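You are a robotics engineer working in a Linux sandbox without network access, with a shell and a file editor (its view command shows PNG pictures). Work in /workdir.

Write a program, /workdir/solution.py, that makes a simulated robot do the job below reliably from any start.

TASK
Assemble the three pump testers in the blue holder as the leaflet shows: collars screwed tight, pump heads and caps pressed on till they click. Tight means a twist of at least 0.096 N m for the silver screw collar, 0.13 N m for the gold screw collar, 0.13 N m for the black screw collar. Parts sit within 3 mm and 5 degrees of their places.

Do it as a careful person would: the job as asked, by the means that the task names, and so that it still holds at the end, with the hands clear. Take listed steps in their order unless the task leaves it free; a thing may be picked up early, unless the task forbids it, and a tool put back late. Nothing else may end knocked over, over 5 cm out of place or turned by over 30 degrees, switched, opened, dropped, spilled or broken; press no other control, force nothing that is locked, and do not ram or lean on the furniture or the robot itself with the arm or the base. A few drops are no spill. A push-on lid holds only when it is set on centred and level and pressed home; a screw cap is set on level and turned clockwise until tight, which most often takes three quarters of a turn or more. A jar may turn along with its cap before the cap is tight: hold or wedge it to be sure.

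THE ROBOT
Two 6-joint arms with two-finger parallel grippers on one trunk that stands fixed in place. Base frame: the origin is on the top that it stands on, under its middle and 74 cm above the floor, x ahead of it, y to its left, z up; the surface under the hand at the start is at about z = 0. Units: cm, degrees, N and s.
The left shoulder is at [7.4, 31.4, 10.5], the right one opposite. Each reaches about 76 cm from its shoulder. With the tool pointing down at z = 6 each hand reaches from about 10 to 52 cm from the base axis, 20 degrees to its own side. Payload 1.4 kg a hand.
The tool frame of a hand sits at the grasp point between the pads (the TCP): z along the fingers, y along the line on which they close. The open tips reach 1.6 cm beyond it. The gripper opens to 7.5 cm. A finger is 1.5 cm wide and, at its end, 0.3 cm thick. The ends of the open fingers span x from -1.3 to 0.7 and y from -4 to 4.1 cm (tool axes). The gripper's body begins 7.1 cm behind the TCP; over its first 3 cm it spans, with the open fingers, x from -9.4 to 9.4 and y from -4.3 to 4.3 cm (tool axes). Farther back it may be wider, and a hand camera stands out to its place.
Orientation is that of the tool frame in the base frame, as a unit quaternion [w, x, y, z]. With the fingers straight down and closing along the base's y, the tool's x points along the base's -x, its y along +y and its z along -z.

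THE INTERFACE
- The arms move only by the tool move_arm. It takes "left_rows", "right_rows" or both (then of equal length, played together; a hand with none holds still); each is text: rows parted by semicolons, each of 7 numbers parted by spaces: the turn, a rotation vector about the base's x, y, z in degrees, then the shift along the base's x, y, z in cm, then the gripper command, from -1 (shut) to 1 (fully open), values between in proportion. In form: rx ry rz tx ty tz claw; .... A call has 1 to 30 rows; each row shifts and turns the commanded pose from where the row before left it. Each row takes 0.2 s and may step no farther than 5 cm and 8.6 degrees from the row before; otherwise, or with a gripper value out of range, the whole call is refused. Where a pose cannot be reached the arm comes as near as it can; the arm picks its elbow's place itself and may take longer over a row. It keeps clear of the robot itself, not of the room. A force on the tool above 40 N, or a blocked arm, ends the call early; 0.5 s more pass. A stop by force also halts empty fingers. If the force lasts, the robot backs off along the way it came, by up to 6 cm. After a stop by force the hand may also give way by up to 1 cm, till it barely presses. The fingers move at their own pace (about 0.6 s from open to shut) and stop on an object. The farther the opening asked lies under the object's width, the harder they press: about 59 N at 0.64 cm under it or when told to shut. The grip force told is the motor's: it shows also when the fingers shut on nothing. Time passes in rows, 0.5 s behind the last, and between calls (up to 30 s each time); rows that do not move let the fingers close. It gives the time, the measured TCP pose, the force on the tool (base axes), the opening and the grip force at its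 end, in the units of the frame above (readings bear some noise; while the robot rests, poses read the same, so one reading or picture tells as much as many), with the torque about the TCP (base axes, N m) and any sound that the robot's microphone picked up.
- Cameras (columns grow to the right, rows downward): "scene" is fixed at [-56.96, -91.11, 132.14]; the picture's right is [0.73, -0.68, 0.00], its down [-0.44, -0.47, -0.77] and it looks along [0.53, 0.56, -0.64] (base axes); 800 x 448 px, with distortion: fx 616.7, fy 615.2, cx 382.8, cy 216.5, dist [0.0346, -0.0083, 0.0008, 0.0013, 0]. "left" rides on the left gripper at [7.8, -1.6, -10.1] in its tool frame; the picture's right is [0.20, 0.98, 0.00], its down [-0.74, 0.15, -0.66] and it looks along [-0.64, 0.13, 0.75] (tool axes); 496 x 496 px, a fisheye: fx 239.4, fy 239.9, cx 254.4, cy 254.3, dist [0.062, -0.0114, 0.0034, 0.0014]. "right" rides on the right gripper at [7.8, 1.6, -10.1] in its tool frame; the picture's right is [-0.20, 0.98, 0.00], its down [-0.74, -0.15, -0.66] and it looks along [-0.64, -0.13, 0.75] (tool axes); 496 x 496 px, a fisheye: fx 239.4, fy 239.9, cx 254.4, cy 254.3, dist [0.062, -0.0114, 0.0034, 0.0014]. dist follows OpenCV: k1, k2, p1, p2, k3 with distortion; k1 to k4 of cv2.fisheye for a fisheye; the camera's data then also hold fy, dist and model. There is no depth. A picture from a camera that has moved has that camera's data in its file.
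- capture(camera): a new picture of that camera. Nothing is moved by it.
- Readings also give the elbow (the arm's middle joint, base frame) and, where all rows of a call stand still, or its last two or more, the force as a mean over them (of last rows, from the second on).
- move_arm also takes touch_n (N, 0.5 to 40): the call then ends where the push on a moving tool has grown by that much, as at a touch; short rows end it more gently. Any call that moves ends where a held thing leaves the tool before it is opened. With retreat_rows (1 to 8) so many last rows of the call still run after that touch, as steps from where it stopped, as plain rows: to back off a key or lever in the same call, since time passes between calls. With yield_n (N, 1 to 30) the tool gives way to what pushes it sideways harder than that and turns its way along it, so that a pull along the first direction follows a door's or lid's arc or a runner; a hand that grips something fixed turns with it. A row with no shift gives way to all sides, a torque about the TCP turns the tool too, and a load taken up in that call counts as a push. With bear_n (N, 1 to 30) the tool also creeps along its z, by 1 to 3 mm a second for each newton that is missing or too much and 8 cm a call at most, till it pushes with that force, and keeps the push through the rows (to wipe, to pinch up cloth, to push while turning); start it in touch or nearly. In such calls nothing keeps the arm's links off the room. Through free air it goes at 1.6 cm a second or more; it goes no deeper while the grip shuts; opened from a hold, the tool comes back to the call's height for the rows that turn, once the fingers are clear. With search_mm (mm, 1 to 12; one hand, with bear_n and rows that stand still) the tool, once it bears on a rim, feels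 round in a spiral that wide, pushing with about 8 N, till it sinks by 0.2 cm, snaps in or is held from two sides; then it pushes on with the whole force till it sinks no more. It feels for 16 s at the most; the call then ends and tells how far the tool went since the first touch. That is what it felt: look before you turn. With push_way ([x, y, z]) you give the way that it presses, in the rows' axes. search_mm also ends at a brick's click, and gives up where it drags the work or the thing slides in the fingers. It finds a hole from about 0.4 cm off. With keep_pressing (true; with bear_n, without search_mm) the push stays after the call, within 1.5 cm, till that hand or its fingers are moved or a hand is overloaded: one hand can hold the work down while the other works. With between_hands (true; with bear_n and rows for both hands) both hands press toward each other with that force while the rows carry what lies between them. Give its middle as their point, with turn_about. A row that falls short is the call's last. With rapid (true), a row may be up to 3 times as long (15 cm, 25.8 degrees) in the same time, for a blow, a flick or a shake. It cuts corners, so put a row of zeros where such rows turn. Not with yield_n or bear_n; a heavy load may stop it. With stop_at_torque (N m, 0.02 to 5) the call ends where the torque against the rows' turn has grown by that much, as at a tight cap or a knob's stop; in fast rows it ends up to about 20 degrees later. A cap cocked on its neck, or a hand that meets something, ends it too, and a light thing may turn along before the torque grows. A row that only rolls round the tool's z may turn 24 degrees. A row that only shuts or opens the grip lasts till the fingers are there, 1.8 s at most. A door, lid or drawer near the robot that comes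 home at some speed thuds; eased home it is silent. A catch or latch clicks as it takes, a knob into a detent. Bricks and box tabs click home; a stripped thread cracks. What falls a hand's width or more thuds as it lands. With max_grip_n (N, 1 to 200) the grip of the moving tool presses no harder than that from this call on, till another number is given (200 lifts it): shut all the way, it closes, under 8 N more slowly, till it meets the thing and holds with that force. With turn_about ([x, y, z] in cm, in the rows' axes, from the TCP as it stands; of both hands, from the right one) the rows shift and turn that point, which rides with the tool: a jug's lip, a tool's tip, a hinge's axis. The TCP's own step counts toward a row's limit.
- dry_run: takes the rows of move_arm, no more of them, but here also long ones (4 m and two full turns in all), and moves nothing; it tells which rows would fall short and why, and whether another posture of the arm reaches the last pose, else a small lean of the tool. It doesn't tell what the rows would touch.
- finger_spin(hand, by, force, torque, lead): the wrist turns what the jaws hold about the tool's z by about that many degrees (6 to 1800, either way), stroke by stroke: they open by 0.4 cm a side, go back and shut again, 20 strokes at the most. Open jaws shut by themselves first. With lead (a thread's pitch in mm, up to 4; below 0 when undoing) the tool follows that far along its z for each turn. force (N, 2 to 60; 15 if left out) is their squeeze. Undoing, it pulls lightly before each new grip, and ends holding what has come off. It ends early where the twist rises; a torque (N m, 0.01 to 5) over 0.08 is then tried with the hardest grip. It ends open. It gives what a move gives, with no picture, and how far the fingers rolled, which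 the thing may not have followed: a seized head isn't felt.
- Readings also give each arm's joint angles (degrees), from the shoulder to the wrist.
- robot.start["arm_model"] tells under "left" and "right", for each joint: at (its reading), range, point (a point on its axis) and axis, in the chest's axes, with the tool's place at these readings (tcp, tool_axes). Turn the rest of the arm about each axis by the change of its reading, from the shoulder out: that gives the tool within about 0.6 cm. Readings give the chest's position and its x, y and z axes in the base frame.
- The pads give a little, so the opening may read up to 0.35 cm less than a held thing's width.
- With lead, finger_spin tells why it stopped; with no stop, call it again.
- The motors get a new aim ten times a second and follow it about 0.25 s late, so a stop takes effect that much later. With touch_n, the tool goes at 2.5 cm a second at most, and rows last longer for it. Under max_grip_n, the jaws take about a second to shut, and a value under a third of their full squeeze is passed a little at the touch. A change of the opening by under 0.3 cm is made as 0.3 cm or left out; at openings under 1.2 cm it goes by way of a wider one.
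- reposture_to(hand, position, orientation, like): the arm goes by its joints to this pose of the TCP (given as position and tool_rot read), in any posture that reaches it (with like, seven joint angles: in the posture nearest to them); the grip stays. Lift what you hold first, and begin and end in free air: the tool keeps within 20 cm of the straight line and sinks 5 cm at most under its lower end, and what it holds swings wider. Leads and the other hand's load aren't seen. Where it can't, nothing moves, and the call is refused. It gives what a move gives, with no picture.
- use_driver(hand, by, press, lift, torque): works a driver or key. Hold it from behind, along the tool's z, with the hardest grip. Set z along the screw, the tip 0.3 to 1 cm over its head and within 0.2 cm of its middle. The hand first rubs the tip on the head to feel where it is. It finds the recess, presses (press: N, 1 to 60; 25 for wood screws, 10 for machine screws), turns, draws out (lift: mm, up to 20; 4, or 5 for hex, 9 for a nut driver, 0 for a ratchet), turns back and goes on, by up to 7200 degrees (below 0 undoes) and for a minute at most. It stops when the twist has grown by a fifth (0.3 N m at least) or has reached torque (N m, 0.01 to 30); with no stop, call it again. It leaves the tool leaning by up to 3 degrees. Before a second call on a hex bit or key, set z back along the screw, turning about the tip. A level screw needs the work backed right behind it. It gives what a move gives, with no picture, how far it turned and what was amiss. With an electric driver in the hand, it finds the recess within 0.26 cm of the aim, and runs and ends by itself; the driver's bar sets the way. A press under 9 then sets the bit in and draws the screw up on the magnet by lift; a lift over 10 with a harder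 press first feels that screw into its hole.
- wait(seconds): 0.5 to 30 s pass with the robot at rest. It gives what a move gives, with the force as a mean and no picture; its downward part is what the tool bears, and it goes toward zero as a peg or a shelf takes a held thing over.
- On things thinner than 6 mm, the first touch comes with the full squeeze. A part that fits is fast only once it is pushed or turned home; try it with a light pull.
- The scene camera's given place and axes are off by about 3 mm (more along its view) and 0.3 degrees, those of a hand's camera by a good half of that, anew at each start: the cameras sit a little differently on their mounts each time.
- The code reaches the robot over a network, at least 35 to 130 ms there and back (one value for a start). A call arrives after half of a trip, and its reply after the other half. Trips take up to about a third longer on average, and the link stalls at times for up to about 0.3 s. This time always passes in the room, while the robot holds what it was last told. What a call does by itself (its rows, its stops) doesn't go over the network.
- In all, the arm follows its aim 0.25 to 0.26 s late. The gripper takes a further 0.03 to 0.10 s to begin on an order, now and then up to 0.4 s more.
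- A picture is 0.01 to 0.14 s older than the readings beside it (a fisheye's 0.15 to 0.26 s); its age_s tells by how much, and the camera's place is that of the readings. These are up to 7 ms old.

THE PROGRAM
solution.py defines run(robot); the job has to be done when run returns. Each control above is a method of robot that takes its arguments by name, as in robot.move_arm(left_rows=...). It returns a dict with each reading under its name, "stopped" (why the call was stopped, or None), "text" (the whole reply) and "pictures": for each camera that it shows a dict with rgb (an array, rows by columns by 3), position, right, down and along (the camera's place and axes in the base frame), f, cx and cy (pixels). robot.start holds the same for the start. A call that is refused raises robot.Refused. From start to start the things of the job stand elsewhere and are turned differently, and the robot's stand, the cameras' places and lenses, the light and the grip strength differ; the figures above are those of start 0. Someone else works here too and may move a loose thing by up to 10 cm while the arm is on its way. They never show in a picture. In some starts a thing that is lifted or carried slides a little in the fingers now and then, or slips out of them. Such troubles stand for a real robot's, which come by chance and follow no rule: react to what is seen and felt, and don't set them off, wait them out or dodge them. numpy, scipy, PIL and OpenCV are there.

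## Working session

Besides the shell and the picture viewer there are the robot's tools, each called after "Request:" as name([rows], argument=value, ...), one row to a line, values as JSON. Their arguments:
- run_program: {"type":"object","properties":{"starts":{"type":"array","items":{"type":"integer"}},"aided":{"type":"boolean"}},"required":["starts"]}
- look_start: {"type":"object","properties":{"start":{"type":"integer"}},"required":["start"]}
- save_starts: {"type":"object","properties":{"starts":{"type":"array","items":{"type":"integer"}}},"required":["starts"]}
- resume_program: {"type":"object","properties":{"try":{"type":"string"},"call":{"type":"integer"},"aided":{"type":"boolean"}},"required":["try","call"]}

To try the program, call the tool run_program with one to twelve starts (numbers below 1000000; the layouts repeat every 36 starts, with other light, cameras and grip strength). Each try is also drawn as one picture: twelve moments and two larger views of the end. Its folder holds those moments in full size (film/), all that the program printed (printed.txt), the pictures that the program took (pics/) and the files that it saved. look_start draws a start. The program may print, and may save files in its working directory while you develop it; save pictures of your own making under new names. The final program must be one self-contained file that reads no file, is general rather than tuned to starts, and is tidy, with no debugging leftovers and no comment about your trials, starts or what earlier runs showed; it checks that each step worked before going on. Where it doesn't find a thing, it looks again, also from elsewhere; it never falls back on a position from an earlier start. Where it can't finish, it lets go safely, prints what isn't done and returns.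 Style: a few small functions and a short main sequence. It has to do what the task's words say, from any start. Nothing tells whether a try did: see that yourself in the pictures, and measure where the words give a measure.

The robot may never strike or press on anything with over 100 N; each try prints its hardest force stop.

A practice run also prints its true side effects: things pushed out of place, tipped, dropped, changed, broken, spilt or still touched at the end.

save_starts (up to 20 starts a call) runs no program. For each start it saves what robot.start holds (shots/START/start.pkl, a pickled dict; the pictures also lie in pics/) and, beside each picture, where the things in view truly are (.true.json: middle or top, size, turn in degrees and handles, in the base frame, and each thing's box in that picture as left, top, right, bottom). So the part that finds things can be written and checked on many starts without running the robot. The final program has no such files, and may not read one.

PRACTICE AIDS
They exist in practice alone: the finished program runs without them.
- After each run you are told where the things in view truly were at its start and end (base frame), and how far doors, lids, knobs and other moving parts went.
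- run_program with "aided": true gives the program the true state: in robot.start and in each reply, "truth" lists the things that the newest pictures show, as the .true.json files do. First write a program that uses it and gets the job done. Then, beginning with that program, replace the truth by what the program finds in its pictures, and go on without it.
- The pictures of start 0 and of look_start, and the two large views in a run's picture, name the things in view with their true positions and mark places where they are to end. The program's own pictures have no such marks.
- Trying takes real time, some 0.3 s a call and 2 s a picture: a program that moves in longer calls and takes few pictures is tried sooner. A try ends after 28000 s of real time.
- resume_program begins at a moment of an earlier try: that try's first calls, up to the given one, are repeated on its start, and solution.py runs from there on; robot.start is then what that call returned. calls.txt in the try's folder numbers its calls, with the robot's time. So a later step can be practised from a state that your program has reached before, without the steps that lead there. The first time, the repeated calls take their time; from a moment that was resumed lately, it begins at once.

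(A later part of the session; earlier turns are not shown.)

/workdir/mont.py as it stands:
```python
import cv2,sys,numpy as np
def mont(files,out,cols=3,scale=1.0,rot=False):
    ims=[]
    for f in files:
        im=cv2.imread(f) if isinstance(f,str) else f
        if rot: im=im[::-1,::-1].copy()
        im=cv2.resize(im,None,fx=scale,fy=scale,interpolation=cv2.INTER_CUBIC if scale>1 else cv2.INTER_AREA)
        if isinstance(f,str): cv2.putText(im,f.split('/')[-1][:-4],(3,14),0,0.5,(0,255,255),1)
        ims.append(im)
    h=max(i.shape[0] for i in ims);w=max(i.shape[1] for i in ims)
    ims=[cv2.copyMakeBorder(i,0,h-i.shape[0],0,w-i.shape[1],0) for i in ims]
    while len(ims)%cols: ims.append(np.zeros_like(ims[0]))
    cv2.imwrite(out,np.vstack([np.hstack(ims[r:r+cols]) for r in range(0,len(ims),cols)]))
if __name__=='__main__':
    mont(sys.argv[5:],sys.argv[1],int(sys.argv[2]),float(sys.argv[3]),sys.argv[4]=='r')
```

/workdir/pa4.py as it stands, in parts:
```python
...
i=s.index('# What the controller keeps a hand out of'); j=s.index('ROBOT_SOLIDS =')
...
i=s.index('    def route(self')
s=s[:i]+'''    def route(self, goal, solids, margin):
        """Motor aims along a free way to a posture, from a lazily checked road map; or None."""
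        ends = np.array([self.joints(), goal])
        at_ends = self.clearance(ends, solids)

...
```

Request:
run_program(starts=[1080,1051,1052,1053,1054,1055,1056,1057,1058,1059,1060,1061])

```text
start 1080: the program ran to its end; ended at 1853 s after 1150 calls; force stops 0; side effects: none; picture: runs/057_start1080/film.png
truly, at the start (base frame, cm): serum tester bottle middle [17.2, -17.8, 4.1], turned -126.0 degrees; short dip tube pump middle [38.0, 43.0, 8.5], turned -90.0 degrees; foundation tester bottle middle [7.9, 9.1, 4.6], turned -122.0 degrees; medium dip tube pump middle [38.0, 55.0, 8.0], turned -90.0 degrees; cleanser tester bottle middle [20.6, 11.1, 5.3], turned -100.0 degrees; long dip tube pump middle [38.0, 49.0, 7.3], turned -90.0 degrees; silver screw collar middle [38.8, 7.8, 0.9], turned -180.0 degrees; silver pump head middle [16.7, 20.6, 0.8], turned 100.0 degrees; silver rimmed cap middle [22.1, 54.2, 1.4], turned 144.0 degrees; gold screw collar middle [39.2, -12.5, 0.9], turned -171.0 degrees; gold pump head middle [15.1, 15.8, 0.8], turned 45.0 degrees; gold rimmed cap middle [37.5, 29.1, 1.6], turned -85.0 degrees; black screw collar middle [26.8, -7.7, 0.9], turned 69.0 degrees; black pump head middle [13.0, 45.3, 0.8], turned -45.0 degrees; black rimmed cap middle [38.0, 17.4, 1.8], turned -8.0 degrees; tester leaflet middle [54.1, -11.0, 13.3], turned -88.0 degrees
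truly, at the end (base frame, cm): serum tester bottle middle [31.7, 26.5, 4.7], turned -90.0 degrees; short dip tube pump middle [31.7, 26.5, 6.5], turned -130.0 degrees; foundation tester bottle middle [31.6, 18.0, 5.2], turned -90.0 degrees; medium dip tube pump middle [31.6, 18.1, 6.9], turned -171.0 degrees; cleanser tester bottle middle [31.6, 9.5, 5.9], turned -91.0 degrees; long dip tube pump middle [31.6, 9.5, 7.6], turned -170.0 degrees; silver screw collar middle [31.7, 26.5, 8.4], turned -153.0 degrees; silver pump head middle [31.7, 26.5, 11.4], turned 134.0 degrees; silver rimmed cap middle [31.7, 26.5, 10.4], turned -127.0 degrees; gold screw collar middle [31.6, 18.0, 9.4], turned -170.0 degrees; gold pump head middle [31.6, 18.1, 12.4], turned 75.0 degrees; gold rimmed cap middle [31.6, 18.0, 11.4], turned 158.0 degrees; black screw collar middle [31.6, 9.5, 10.8], turned 77.0 degrees; black pump head middle [31.6, 9.5, 13.8], turned -141.0 degrees; black rimmed cap middle [31.6, 9.5, 12.8], turned 164.0 degrees; carton leaflet middle [50.6, 41.0, 13.3], turned 90.0 degrees
truly, parts that move: brown shipping carton back top flap turns from 90 (shut) to 0 (open) degrees: 0 at the start, 0 to 0 on the way, 0 at the end; brown shipping carton front top flap turns from 90 (shut) to 0 (open) degrees: 0 at the start, 0 to 0 on the way, 0 at the end; brown shipping carton left top flap turns from 90 (shut) to 0 (open) degrees: 0 at the start, 0 to 0 on the way, 0 at the end
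Trying again: the cleanser cap does not click.
All three testers are assembled.

start 1051: the program ran to its end; ended at 2064 s after 1237 calls; force stops 0; side effects: none; picture: runs/057_start1051/film.png
truly, at the start (base frame, cm): serum tester bottle middle [13.7, -47.7, 4.1], turned 35.0 degrees; short dip tube pump middle [38.0, 3.0, 8.5], turned -90.0 degrees; foundation tester bottle middle [37.9, -48.4, 4.6], turned -8.0 degrees; medium dip tube pump middle [38.0, 15.0, 8.0], turned -90.0 degrees; cleanser tester bottle middle [22.4, -72.6, 5.3], turned 26.0 degrees; long dip tube pump middle [38.0, 9.0, 7.3], turned -90.0 degrees; silver screw collar middle [35.2, -57.8, 0.9], turned -66.0 degrees; silver pump head middle [38.4, -20.5, 0.8], turned -11.0 degrees; silver rimmed cap middle [17.4, 6.8, 1.4], turned 173.0 degrees; gold screw collar middle [19.0, -12.2, 0.9], turned -154.0 degrees; gold pump head middle [23.1, -23.3, 0.8], turned -163.0 degrees; gold rimmed cap middle [31.0, 0.0, 1.6], turned 111.0 degrees; black screw collar middle [29.1, -53.6, 0.9], turned 113.0 degrees; black pump head middle [11.3, -6.5, 0.8], turned -59.0 degrees; black rimmed cap middle [21.1, -29.0, 1.8], turned 72.0 degrees; tester leaflet middle [51.2, -48.4, 13.3], turned -89.0 degrees
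truly, at the end (base frame, cm): serum tester bottle middle [31.6, -13.6, 4.7], turned -90.0 degrees; short dip tube pump middle [31.6, -13.6, 6.5], turned -125.0 degrees; foundation tester bottle middle [31.7, -22.1, 5.2], turned 90.0 degrees; medium dip tube pump middle [31.6, -22.1, 6.9], turned -145.0 degrees; cleanser tester bottle middle [31.6, -30.5, 5.9], turned 90.0 degrees; long dip tube pump middle [31.7, -30.4, 7.6], turned -178.0 degrees; silver screw collar middle [31.6, -13.6, 8.4], turned 6.0 degrees; silver pump head middle [31.6, -13.6, 11.4], turned -8.0 degrees; silver rimmed cap middle [31.6, -13.6, 10.4], turned 96.0 degrees; gold screw collar middle [31.7, -22.1, 9.4], turned 168.0 degrees; gold pump head middle [31.6, -22.1, 12.4], turned -177.0 degrees; gold rimmed cap middle [31.7, -22.1, 11.4], turned 177.0 degrees; black screw collar middle [31.6, -30.5, 10.8], turned 148.0 degrees; black pump head middle [31.7, -30.4, 13.8], turned -121.0 degrees; black rimmed cap middle [31.6, -30.5, 12.8], turned 165.0 degrees; tester leaflet middle [51.2, -48.4, 13.3], turned -89.0 degrees
Trying again: the serum cap does not click.
Trying again: the cleanser cap does not click.
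Trying again: the foundation cap does not click.
All three testers are assembled.

start 1052: the program ran to its end; ended at 1904 s after 1150 calls; force stops 0; side effects: none; picture: runs/057_start1052/film.png
truly, at the start (base frame, cm): serum tester bottle middle [23.7, -30.2, 4.1], turned 106.0 degrees; short dip tube pump middle [38.0, 23.0, 8.5], turned -90.0 degrees; foundation tester bottle middle [24.4, -15.4, 4.6], turned 154.0 degrees; medium dip tube pump middle [38.0, 35.0, 8.0], turned -90.0 degrees; cleanser tester bottle middle [16.4, -46.8, 5.3], turned 94.0 degrees; long dip tube pump middle [38.0, 29.0, 7.3], turned -90.0 degrees; silver screw collar middle [19.0, -36.6, 0.9], turned 144.0 degrees; silver pump head middle [13.8, 33.4, 0.8], turned 65.0 degrees; silver rimmed cap middle [21.6, 14.8, 1.4], turned -132.0 degrees; gold screw collar middle [40.0, -10.9, 0.9], turned 102.0 degrees; gold pump head middle [13.1, 21.5, 0.8], turned 108.0 degrees; gold rimmed cap middle [14.9, 0.9, 1.6], turned -13.0 degrees; black screw collar middle [15.9, -11.7, 0.9], turned -18.0 degrees; black pump head middle [23.4, 32.3, 0.8], turned -111.0 degrees; black rimmed cap middle [31.9, -39.1, 1.8], turned 144.0 degrees; tester leaflet middle [54.1, -23.4, 13.3], turned -90.0 degrees
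truly, at the end (base frame, cm): serum tester bottle middle [31.6, 6.5, 4.7], turned -90.0 degrees; short dip tube pump middle [31.7, 6.5, 6.5], turned -122.0 degrees; foundation tester bottle middle [31.6, -2.1, 5.2], turned 90.0 degrees; cleanser tester bottle middle [31.6, -10.5, 5.9], turned 89.0 degrees; silver screw collar middle [31.6, 6.5, 8.4], turned -142.0 degrees; silver pump head middle [31.7, 6.5, 11.4], turned -135.0 degrees; silver rimmed cap middle [31.6, 6.5, 10.4], turned 83.0 degrees; gold screw collar middle [31.6, -2.1, 9.4], turned 117.0 degrees; gold pump head middle [31.6, -2.0, 12.4], turned 71.0 degrees; gold rimmed cap middle [31.6, -2.1, 11.4], turned 178.0 degrees; black screw collar middle [31.6, -10.5, 10.8], turned -50.0 degrees; black pump head middle [31.6, -10.5, 13.8], turned 147.0 degrees; black rimmed cap middle [31.6, -10.5, 12.8], turned -75.0 degrees; tester leaflet middle [54.1, -23.4, 13.3], turned -90.0 degrees; carton leaflet middle [50.6, 21.0, 13.3], turned 90.0 degrees
truly, parts that move: brown shipping carton front top flap turns from 90 (shut) to 0 (open) degrees: 0 at the start, 0 to 0 on the way, 0 at the end
Trying again: the cleanser head is not where it was.
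Trying again: the foundation cap does not click.
All three testers are assembled.

start 1053: the program ran to its end; ended at 2013 s after 1274 calls; force stops 0; side effects: none; picture: runs/057_start1053/film.png
truly, at the start (base frame, cm): short dip tube pump middle [38.0, 13.0, 8.5], turned -90.0 degrees; foundation tester bottle middle [26.5, -46.6, 4.6], turned 152.0 degrees; medium dip tube pump middle [38.0, 25.0, 8.0], turned -90.0 degrees; cleanser tester bottle middle [17.6, -46.5, 5.3], turned 108.0 degrees; long dip tube pump middle [38.0, 19.0, 7.3], turned -90.0 degrees; silver screw collar middle [18.2, -10.5, 0.9], turned -130.0 degrees; silver pump head middle [27.1, 14.5, 0.8], turned -18.0 degrees; silver rimmed cap middle [16.9, 11.5, 1.4], turned -151.0 degrees; gold screw collar middle [15.3, -2.0, 0.9], turned 89.0 degrees; gold pump head middle [23.9, -1.3, 0.8], turned -164.0 degrees; gold rimmed cap middle [20.4, 21.1, 1.6], turned 70.0 degrees; black screw collar middle [39.3, -60.6, 0.9], turned -62.0 degrees; black pump head middle [30.5, 15.7, 0.8], turned 180.0 degrees; black rimmed cap middle [39.1, -28.2, 1.8], turned -28.0 degrees; tester leaflet middle [54.1, -33.2, 13.3], turned -88.0 degrees; carton leaflet middle [50.6, 11.0, 13.3], turned 90.0 degrees
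truly, at the end (base frame, cm): serum tester bottle middle [31.6, -3.5, 4.7], turned 90.0 degrees; short dip tube pump middle [31.6, -3.5, 6.5], turned -100.0 degrees; foundation tester bottle middle [31.6, -12.0, 5.2], turned 89.0 degrees; medium dip tube pump middle [31.6, -12.1, 6.9], turned -144.0 degrees; cleanser tester bottle middle [31.6, -20.5, 5.9], turned 90.0 degrees; long dip tube pump middle [31.6, -20.5, 7.6], turned -152.0 degrees; silver screw collar middle [31.6, -3.5, 8.4], turned -138.0 degrees; silver pump head middle [31.6, -3.5, 11.4], turned -23.0 degrees; silver rimmed cap middle [31.6, -3.5, 10.4], turned -180.0 degrees; gold screw collar middle [31.6, -12.0, 9.4], turned 42.0 degrees; gold pump head middle [31.6, -12.1, 12.4], turned 176.0 degrees; gold rimmed cap middle [31.6, -12.0, 11.4], turned 175.0 degrees; black screw collar middle [31.6, -20.5, 10.8], turned -2.0 degrees; black pump head middle [31.6, -20.5, 13.8], turned 136.0 degrees; tester leaflet middle [54.1, -33.2, 13.3], turned -88.0 degrees
Trying again: no free way for the left arm.
Trying again: the foundation cap does not click.
Trying again: the serum cap does not click.
All three testers are assembled.

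start 1054: the program ran to its end; ended at 2006 s after 1200 calls; force stops 0; side effects: none; picture: runs/057_start1054/film.png
truly, at the start (base frame, cm): serum tester bottle middle [24.1, -26.4, 4.1], turned -158.0 degrees; short dip tube pump middle [38.0, 33.0, 8.5], turned -90.0 degrees; foundation tester bottle middle [9.6, -9.5, 4.6], turned 66.0 degrees; medium dip tube pump middle [38.0, 45.0, 8.0], turned -90.0 degrees; cleanser tester bottle middle [32.4, -36.8, 5.3], turned 13.0 degrees; long dip tube pump middle [38.0, 39.0, 7.3], turned -90.0 degrees; silver screw collar middle [17.6, 2.5, 0.9], turned -120.0 degrees; silver pump head middle [16.4, 15.8, 0.8], turned 91.0 degrees; silver rimmed cap middle [18.5, 36.5, 1.4], turned -140.0 degrees; gold screw collar middle [32.9, -16.0, 0.9], turned 7.0 degrees; gold rimmed cap middle [9.2, 3.5, 1.6], turned 76.0 degrees; black screw collar middle [19.1, -3.2, 0.9], turned -174.0 degrees; black pump head middle [29.6, 42.7, 0.8], turned -31.0 degrees; black rimmed cap middle [24.0, 6.2, 1.8], turned 70.0 degrees; tester leaflet middle [54.7, -14.1, 13.3], turned -88.0 degrees; carton leaflet middle [50.6, 31.0, 13.3], turned 90.0 degrees
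truly, at the end (base frame, cm): serum tester bottle middle [31.6, 16.4, 4.7], turned -90.0 degrees; short dip tube pump middle [31.6, 16.5, 6.5], turned -133.0 degrees; foundation tester bottle middle [31.6, 8.0, 5.2], turned 90.0 degrees; medium dip tube pump middle [31.6, 8.0, 6.9], turned -169.0 degrees; cleanser tester bottle middle [31.6, -0.5, 5.9], turned 89.0 degrees; long dip tube pump middle [31.6, -0.5, 7.6], turned -167.0 degrees; silver screw collar middle [31.6, 16.4, 8.4], turned -105.0 degrees; silver pump head middle [31.6, 16.5, 11.4], turned 112.0 degrees; silver rimmed cap middle [31.6, 16.4, 10.4], turned 73.0 degrees; gold screw collar middle [31.6, 8.0, 9.4], turned 35.0 degrees; gold pump head middle [31.6, 8.0, 12.4], turned 46.0 degrees; gold rimmed cap middle [31.6, 8.0, 11.4], turned -175.0 degrees; black screw collar middle [31.6, -0.5, 10.8], turned 170.0 degrees; black pump head middle [31.6, -0.5, 13.8], turned -173.0 degrees; black rimmed cap middle [31.6, -0.5, 12.8], turned -120.0 degrees; carton leaflet middle [50.6, 31.0, 13.3], turned 90.0 degrees
truly, parts that move: brown shipping carton left top flap turns from 90 (shut) to 0 (open) degrees: 0 at the start, 0 to 0 on the way, 0 at the end; brown shipping carton front top flap turns from 90 (shut) to 0 (open) degrees: 0 at the start, 0 to 0 on the way, 0 at the end; brown shipping carton back top flap turns from 90 (shut) to 0 (open) degrees: 0 at the start, 0 to 0 on the way, 0 at the end
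All three testers are assembled.

start 1055: the program ran to its end; ended at 1883 s after 1135 calls; force stops 0; side effects: none; picture: runs/057_start1055/film.png
truly, at the start (base frame, cm): serum tester bottle middle [27.3, -28.5, 4.1], turned -153.0 degrees; short dip tube pump middle [38.0, 23.0, 8.5], turned -90.0 degrees; foundation tester bottle middle [36.9, -35.1, 4.6], turned 176.0 degrees; medium dip tube pump middle [38.0, 35.0, 8.0], turned -90.0 degrees; cleanser tester bottle middle [17.2, -34.3, 5.3], turned 176.0 degrees; long dip tube pump middle [38.0, 29.0, 7.3], turned -90.0 degrees; silver screw collar middle [21.6, -24.0, 0.9], turned 168.0 degrees; silver pump head middle [29.9, 38.4, 0.8], turned 80.0 degrees; silver rimmed cap middle [8.8, 4.9, 1.4], turned 167.0 degrees; gold screw collar middle [18.8, 2.8, 0.9], turned 45.0 degrees; gold pump head middle [29.1, 32.0, 0.8], turned -137.0 degrees; gold rimmed cap middle [33.1, 18.8, 1.6], turned -130.0 degrees; black screw collar middle [34.9, -25.4, 0.9], turned -11.0 degrees; black pump head middle [16.6, 10.9, 0.8], turned -87.0 degrees; black rimmed cap middle [20.2, -3.8, 1.8], turned 103.0 degrees; tester leaflet middle [53.4, -25.0, 13.3], turned -90.0 degrees
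truly, at the end (base frame, cm): serum tester bottle middle [31.6, 6.5, 4.7], turned -90.0 degrees; short dip tube pump middle [31.5, 6.5, 6.5], turned -116.0 degrees; foundation tester bottle middle [31.7, -2.1, 5.2], turned 90.0 degrees; medium dip tube pump middle [31.7, -2.0, 6.9], turned -148.0 degrees; cleanser tester bottle middle [31.6, -10.4, 5.9], turned -90.0 degrees; silver screw collar middle [31.6, 6.5, 8.4], turned -176.0 degrees; silver pump head middle [31.5, 6.5, 11.4], turned 17.0 degrees; silver rimmed cap middle [31.6, 6.5, 10.4], turned -143.0 degrees; gold screw collar middle [31.7, -2.1, 9.4], turned 15.0 degrees; gold pump head middle [31.7, -2.0, 12.4], turned 127.0 degrees; gold rimmed cap middle [31.7, -2.1, 11.4], turned 74.0 degrees; black screw collar middle [31.6, -10.4, 10.8], turned 16.0 degrees; black pump head middle [31.6, -10.4, 13.8], turned -93.0 degrees; black rimmed cap middle [31.6, -10.4, 12.8], turned -170.0 degrees; tester leaflet middle [53.4, -25.0, 13.3], turned -90.0 degrees
Trying again: the foundation cap does not click.
All three testers are assembled.

start 1056: the program ran to its end; ended at 2003 s after 1341 calls; force stops 0; side effects: none; picture: runs/057_start1056/film.png
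truly, at the start (base frame, cm): serum tester bottle middle [19.3, -45.0, 4.1], turned 176.0 degrees; short dip tube pump middle [38.0, 13.0, 8.5], turned -90.0 degrees; foundation tester bottle middle [27.2, -42.2, 4.6], turned -19.0 degrees; medium dip tube pump middle [38.0, 25.0, 8.0], turned -90.0 degrees; cleanser tester bottle middle [25.2, -35.2, 5.3], turned -105.0 degrees; long dip tube pump middle [38.0, 19.0, 7.3], turned -90.0 degrees; silver screw collar middle [22.3, -54.6, 0.9], turned -145.0 degrees; silver pump head middle [5.4, 12.5, 0.8], turned 131.0 degrees; silver rimmed cap middle [18.4, -5.0, 1.4], turned 95.0 degrees; gold screw collar middle [12.7, -13.1, 0.9], turned 50.0 degrees; gold pump head middle [23.7, -0.7, 0.8], turned -24.0 degrees; gold rimmed cap middle [13.1, 5.5, 1.6], turned 156.0 degrees; black screw collar middle [11.3, -50.3, 0.9], turned 26.0 degrees; black pump head middle [20.2, 20.9, 0.8], turned -147.0 degrees; tester leaflet middle [50.0, -34.2, 13.3], turned -86.0 degrees; carton leaflet middle [50.6, 11.0, 13.3], turned 90.0 degrees
truly, at the end (base frame, cm): serum tester bottle middle [31.6, -3.4, 4.7], turned -90.0 degrees; short dip tube pump middle [31.6, -3.4, 6.5], turned -121.0 degrees; foundation tester bottle middle [31.6, -12.1, 5.2], turned -91.0 degrees; medium dip tube pump middle [31.7, -12.0, 6.9], turned -141.0 degrees; cleanser tester bottle middle [31.6, -20.5, 5.9], turned -91.0 degrees; long dip tube pump middle [31.6, -20.5, 7.6], turned -147.0 degrees; silver screw collar middle [31.6, -3.4, 8.4], turned -49.0 degrees; silver pump head middle [31.6, -3.4, 11.4], turned -126.0 degrees; silver rimmed cap middle [31.6, -3.4, 10.4], turned 177.0 degrees; gold screw collar middle [31.6,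 -12.1, 9.4], turned 11.0 degrees; gold pump head middle [31.7, -12.0, 12.4], turned -46.0 degrees; gold rimmed cap middle [31.6, -12.1, 11.4], turned 148.0 degrees; black screw collar middle [31.6, -20.5, 10.8], turned 95.0 degrees; black pump head middle [31.6, -20.5, 13.8], turned 153.0 degrees; black rimmed cap middle [31.6, -20.5, 12.8], turned 160.0 degrees; tester leaflet middle [50.0, -34.2, 13.3], turned -86.0 degrees
Trying again: the cleanser head is not where it was.
Trying again: the serum cap does not click.
All three testers are assembled.

start 1057: the program ran to its end; ended at 1992 s after 1213 calls; force stops 0; side effects: none; picture: runs/057_start1057/film.png
truly, at the start (base frame, cm): serum tester bottle middle [26.4, -6.7, 4.1], turned -16.0 degrees; short dip tube pump middle [38.0, 43.0, 8.5], turned -90.0 degrees; foundation tester bottle middle [18.2, -27.0, 4.6], turned 115.0 degrees; medium dip tube pump middle [38.0, 55.0, 8.0], turned -90.0 degrees; cleanser tester bottle middle [23.7, 9.7, 5.3], turned -36.0 degrees; long dip tube pump middle [38.0, 49.0, 7.3], turned -90.0 degrees; silver screw collar middle [39.6, 12.0, 0.9], turned -109.0 degrees; silver pump head middle [23.6, 31.6, 0.8], turned -81.0 degrees; silver rimmed cap middle [17.9, 33.9, 1.4], turned -51.0 degrees; gold screw collar middle [8.3, -12.3, 0.9], turned 164.0 degrees; gold pump head middle [31.9, 37.1, 0.8], turned -163.0 degrees; gold rimmed cap middle [8.7, 48.8, 1.6], turned -58.0 degrees; black screw collar middle [37.9, 0.8, 0.9], turned 91.0 degrees; black pump head middle [22.0, 16.2, 0.8], turned 166.0 degrees; black rimmed cap middle [19.6, -3.4, 1.8], turned -106.0 degrees; carton leaflet middle [50.6, 41.0, 13.3], turned 90.0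 degrees
truly, at the end (base frame, cm): serum tester bottle middle [31.5, 26.5, 4.7], turned 90.0 degrees; short dip tube pump middle [31.5, 26.5, 6.5], turned -135.0 degrees; foundation tester bottle middle [31.6, 18.0, 5.2], turned 90.0 degrees; medium dip tube pump middle [31.6, 17.9, 6.9], turned -143.0 degrees; cleanser tester bottle middle [31.5, 9.6, 5.9], turned 90.0 degrees; silver screw collar middle [31.5, 26.5, 8.4], turned -93.0 degrees; silver pump head middle [31.5, 26.5, 11.4], turned -86.0 degrees; silver rimmed cap middle [31.5, 26.5, 10.4], turned 131.0 degrees; gold screw collar middle [31.6, 18.0, 9.4], turned -174.0 degrees; gold pump head middle [31.6, 17.9, 12.4], turned -171.0 degrees; gold rimmed cap middle [31.6, 18.0, 11.4], turned -146.0 degrees; black screw collar middle [31.5, 9.6, 10.8], turned 92.0 degrees; black rimmed cap middle [31.5, 9.6, 12.8], turned 164.0 degrees; carton leaflet middle [50.6, 41.0, 13.3], turned 90.0 degrees
Trying again: the serum cap does not click.
All three testers are assembled.

start 1058: the program ran to its end; ended at 1760 s after 1087 calls; force stops 0; side effects: none; picture: runs/057_start1058/film.png
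truly, at the start (base frame, cm): serum tester bottle middle [40.9, -14.8, 4.1], turned -77.0 degrees; short dip tube pump middle [38.0, 33.0, 8.5], turned -90.0 degrees; foundation tester bottle middle [38.2, -37.6, 4.6], turned -89.0 degrees; medium dip tube pump middle [38.0, 45.0, 8.0], turned -90.0 degrees; cleanser tester bottle middle [30.6, -13.1, 5.3], turned -42.0 degrees; long dip tube pump middle [38.0, 39.0, 7.3], turned -90.0 degrees; silver screw collar middle [20.1, -15.0, 0.9], turned -93.0 degrees; silver pump head middle [20.7, 23.5, 0.8], turned -24.0 degrees; silver rimmed cap middle [19.4, 3.2, 1.4], turned 33.0 degrees; gold screw collar middle [27.2, -29.4, 0.9], turned 114.0 degrees; gold pump head middle [30.6, 55.3, 0.8], turned -65.0 degrees; gold rimmed cap middle [9.9, 14.8, 1.6], turned -94.0 degrees; black screw collar middle [12.2, -2.3, 0.9], turned -93.0 degrees; black pump head middle [20.1, 40.4, 0.8], turned -15.0 degrees; black rimmed cap middle [36.7, -22.5, 1.8], turned 142.0 degrees; tester leaflet middle [54.2, -18.4, 13.3], turned -89.0 degrees
truly, at the end (base frame, cm): serum tester bottle middle [31.6, 16.5, 4.7], turned -90.0 degrees; short dip tube pump middle [31.6, 16.5, 6.5], turned -140.0 degrees; foundation tester bottle middle [31.7, 8.0, 5.2], turned 90.0 degrees; medium dip tube pump middle [31.7, 8.0, 6.9], turned -169.0 degrees; cleanser tester bottle middle [31.6, -0.5, 5.9], turned -91.0 degrees; silver screw collar middle [31.6, 16.5, 8.4], turned -55.0 degrees; silver pump head middle [31.6, 16.5, 11.4], turned -26.0 degrees; silver rimmed cap middle [31.6, 16.5, 10.4], turned -164.0 degrees; gold screw collar middle [31.7, 8.0, 9.4], turned 149.0 degrees; gold pump head middle [31.7, 8.0, 12.4],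 turned -138.0 degrees; gold rimmed cap middle [31.7, 8.0, 11.4], turned -172.0 degrees; black screw collar middle [31.6, -0.5, 10.8], turned -116.0 degrees; black rimmed cap middle [31.6, -0.5, 12.8], turned -75.0 degrees; carton leaflet middle [50.6, 31.0, 13.3], turned 90.0 degrees
truly, parts that move: brown shipping carton left top flap turns from 90 (shut) to 0 (open) degrees: 0 at the start, 0 to 0 on the way, 0 at the end; brown shipping carton back top flap turns from 90 (shut) to 0 (open) degrees: 0 at the start, 0 to 0 on the way, 0 at the end
Trying again: the foundation cap does not click.
All three testers are assembled.

start 1059: the program ran to its end; ended at 2101 s after 1228 calls; force stops 0; side effects: none; picture: runs/057_start1059/film.png
truly, at the start (base frame, cm): serum tester bottle middle [28.5, -27.0, 4.1], turned 174.0 degrees; short dip tube pump middle [38.0, 38.0, 8.5], turned -90.0 degrees; foundation tester bottle middle [22.8, -17.9, 4.6], turned 14.0 degrees; medium dip tube pump middle [38.0, 50.0, 8.0], turned -90.0 degrees; cleanser tester bottle middle [40.0, 2.7, 5.3], turned 73.0 degrees; long dip tube pump middle [38.0, 44.0, 7.3], turned -90.0 degrees; silver screw collar middle [16.0, 11.2, 0.9], turned 40.0 degrees; silver pump head middle [39.7, 8.7, 0.8], turned -47.0 degrees; silver rimmed cap middle [22.6, 11.7, 1.4], turned -173.0 degrees; gold screw collar middle [33.8, -22.1, 0.9], turned 133.0 degrees; gold pump head middle [14.3, 46.4, 0.8], turned 98.0 degrees; gold rimmed cap middle [20.1, 52.5, 1.6], turned 173.0 degrees; black screw collar middle [31.1, -8.0, 0.9], turned 35.0 degrees; black pump head middle [37.5, 15.0, 0.8], turned -63.0 degrees; black rimmed cap middle [10.8, -6.3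, 1.8], turned 38.0 degrees; tester leaflet middle [54.5, -11.8, 13.3], turned -89.0 degrees
truly, at the end (base frame, cm): serum tester bottle middle [31.7, 21.4, 4.7], turned -90.0 degrees; short dip tube pump middle [31.7, 21.4, 6.5], turned -128.0 degrees; foundation tester bottle middle [31.6, 13.0, 5.2], turned 89.0 degrees; cleanser tester bottle middle [31.6, 4.5, 5.9], turned 89.0 degrees; silver screw collar middle [31.7, 21.4, 8.4], turned 76.0 degrees; silver pump head middle [31.7, 21.4, 11.4], turned -37.0 degrees; silver rimmed cap middle [31.7, 21.4, 10.4], turned 111.0 degrees; gold screw collar middle [31.6, 13.0, 9.4], turned 179.0 degrees; gold rimmed cap middle [31.6, 13.0, 11.4], turned -150.0 degrees; black screw collar middle [31.6, 4.5, 10.8], turned -18.0 degrees; black rimmed cap middle [31.6, 4.5, 12.8], turned -165.0 degrees; carton leaflet middle [50.6, 36.0, 13.3], turned 90.0 degrees
All three testers are assembled.

start 1060: the program ran to its end; ended at 1908 s after 1128 calls; force stops 0; side effects: none; picture: runs/057_start1060/film.png
truly, at the start (base frame, cm): serum tester bottle middle [35.6, -19.6, 4.1], turned 179.0 degrees; short dip tube pump middle [38.0, 33.0, 8.5], turned -90.0 degrees; foundation tester bottle middle [36.2, -11.8, 4.6], turned 146.0 degrees; medium dip tube pump middle [38.0, 45.0, 8.0], turned -90.0 degrees; cleanser tester bottle middle [26.9, -35.9, 5.3], turned 127.0 degrees; long dip tube pump middle [38.0, 39.0, 7.3], turned -90.0 degrees; silver screw collar middle [16.9, -1.4, 0.9], turned 164.0 degrees; silver pump head middle [21.4, 44.6, 0.8], turned -108.0 degrees; silver rimmed cap middle [18.8, 19.7, 1.4], turned -168.0 degrees; gold screw collar middle [28.1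, -26.6, 0.9], turned 149.0 degrees; gold pump head middle [26.2, 57.2, 0.8], turned 64.0 degrees; gold rimmed cap middle [14.7, 6.4, 1.6], turned -168.0 degrees; black screw collar middle [28.4, -16.3, 0.9], turned -4.0 degrees; black pump head middle [20.1, 8.0, 0.8], turned -163.0 degrees; black rimmed cap middle [37.3, 10.4, 1.8], turned 97.0 degrees; tester leaflet middle [53.0, -14.7, 13.3], turned -88.0 degrees
truly, at the end (base frame, cm): serum tester bottle middle [31.6, 16.6, 4.7], turned 90.0 degrees; short dip tube pump middle [31.7, 16.5, 6.5], turned -140.0 degrees; foundation tester bottle middle [31.6, 8.0, 5.2], turned -91.0 degrees; silver screw collar middle [31.6, 16.6, 8.4], turned -177.0 degrees; silver pump head middle [31.7, 16.5, 11.4], turned 179.0 degrees; silver rimmed cap middle [31.6, 16.6, 10.4], turned -136.0 degrees; gold pump head middle [31.6, 8.0, 12.4], turned -27.0 degrees; gold rimmed cap middle [31.6, 8.0, 11.4], turned 96.0 degrees; black rimmed cap middle [31.6, -0.5, 12.8], turned 177.0 degrees; carton leaflet middle [50.6, 31.0, 13.3], turned 90.0 degrees
All three testers are assembled.

start 1061: the program ran to its end; ended at 2046 s after 1225 calls; force stops 0; side effects: none; picture: runs/057_start1061/film.png
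truly, at the start (base frame, cm): serum tester bottle middle [19.9, -22.6, 4.1], turned 12.0 degrees; short dip tube pump middle [38.0, 23.0, 8.5], turned -90.0 degrees; foundation tester bottle middle [39.4, -8.6, 4.6], turned -149.0 degrees; medium dip tube pump middle [38.0, 35.0, 8.0], turned -90.0 degrees; cleanser tester bottle middle [27.7, -21.7, 5.3], turned -37.0 degrees; long dip tube pump middle [38.0, 29.0, 7.3], turned -90.0 degrees; silver screw collar middle [20.9, -44.1, 0.9], turned 148.0 degrees; silver pump head middle [13.3, 0.7, 0.8], turned 92.0 degrees; silver rimmed cap middle [10.5, 9.2, 1.4], turned -15.0 degrees; gold screw collar middle [17.6, -3.9, 0.9], turned -85.0 degrees; gold pump head middle [29.8, 21.4, 0.8], turned 117.0 degrees; gold rimmed cap middle [19.5, 31.0, 1.6], turned 8.0 degrees; black screw collar middle [29.2, -28.0, 0.9], turned -9.0 degrees; black pump head middle [31.8, 17.5, 0.8], turned -76.0 degrees; black rimmed cap middle [19.7, 3.3, 1.8], turned -38.0 degrees; tester leaflet middle [54.5, -28.7, 13.3], turned -88.0 degrees
truly, at the end (base frame, cm): serum tester bottle middle [31.5, 6.6, 4.7], turned -90.0 degrees; short dip tube pump middle [31.5, 6.6, 6.5], turned -102.0 degrees; foundation tester bottle middle [31.6, -2.0, 5.2], turned -90.0 degrees; medium dip tube pump middle [31.6, -1.9, 6.9], turned -163.0 degrees; cleanser tester bottle middle [31.6, -10.5, 5.9], turned -91.0 degrees; long dip tube pump middle [31.6, -10.6, 7.6], turned -150.0 degrees; silver screw collar middle [31.5, 6.6, 8.4], turned -134.0 degrees; silver pump head middle [31.5, 6.6, 11.4], turned 149.0 degrees; silver rimmed cap middle [31.5, 6.6, 10.4], turned -173.0 degrees; gold screw collar middle [31.6, -2.0, 9.4],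 turned -124.0 degrees; gold pump head middle [31.6, -1.9, 12.4], turned 110.0 degrees; gold rimmed cap middle [31.6, -2.0, 11.4], turned 178.0 degrees; black screw collar middle [31.6, -10.5, 10.8], turned 15.0 degrees; black pump head middle [31.6, -10.6, 13.8], turned -124.0 degrees; tester leaflet middle [54.5, -28.7, 13.3], turned -88.0 degrees; carton leaflet middle [50.6, 21.0, 13.3], turned 90.0 degrees
Trying again: the serum cap does not click.
Trying again: the foundation cap does not click.
All three testers are assembled.
```

```bash
cd /workdir && ls runs/057_start1053/film; python - <<'E'
import cv2
im=cv2.imread('/workdir/runs/057_start1053/film.png'); print(im.shape)
ims=[cv2.imread(f'/workdir/runs/057_start{s}/film.png') for s in (1053,1061,1060)]
h=im.shape[0]
import numpy as np
cv2.imwrite('/workdir/v/m.png',np.vstack([i[int(h*0.58):] for i in ims]))
E
```

```text
00_0s.png
01_50s.png
02_102s.png
03_187s.png
04_290s.png
05_446s.png
06_717s.png
07_885s.png
08_1092s.png
09_1345s.png
10_1656s.png
11_2013s.png
(1000, 1280, 3)
```

View /workdir/v/m.png

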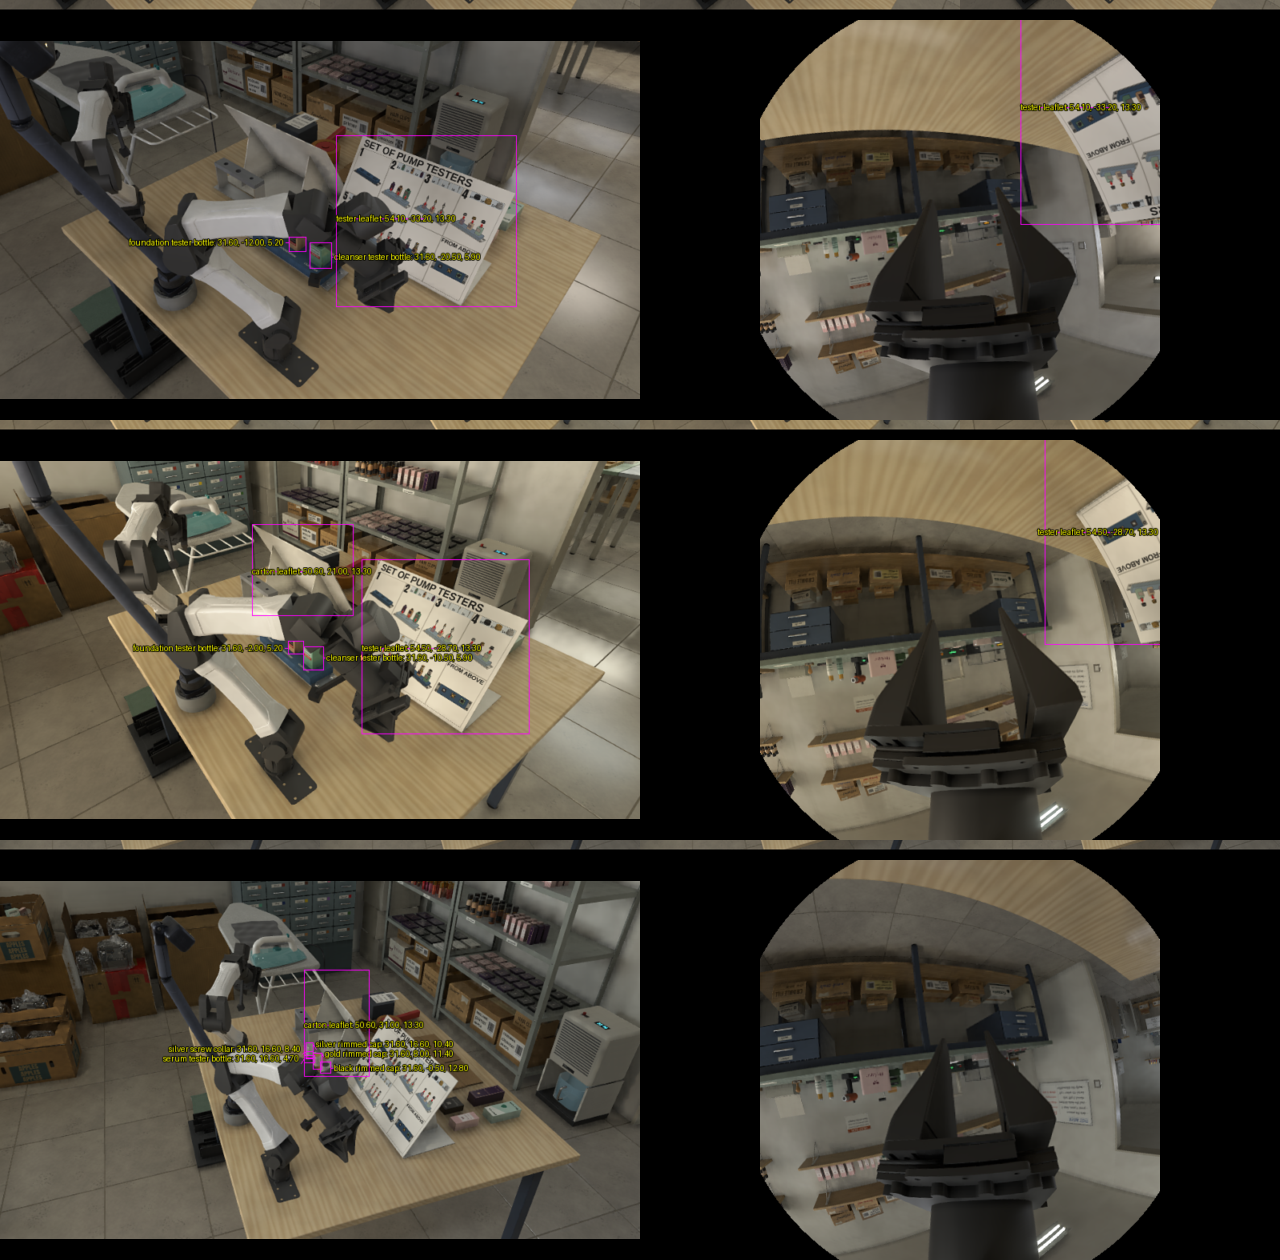

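```bash
cd /workdir && F=""; for s in 1053 1061 1060; do P=runs/057_start$s/pics; F="$F $(ls $P | grep png | sort -n | tail -8 | awk 'NR==1||NR==3||NR==5||NR==8' | sed "s#^#$P/#")"; done; python mont.py v/m.png 4 0.75 r $F
```

```text
(no output)
```

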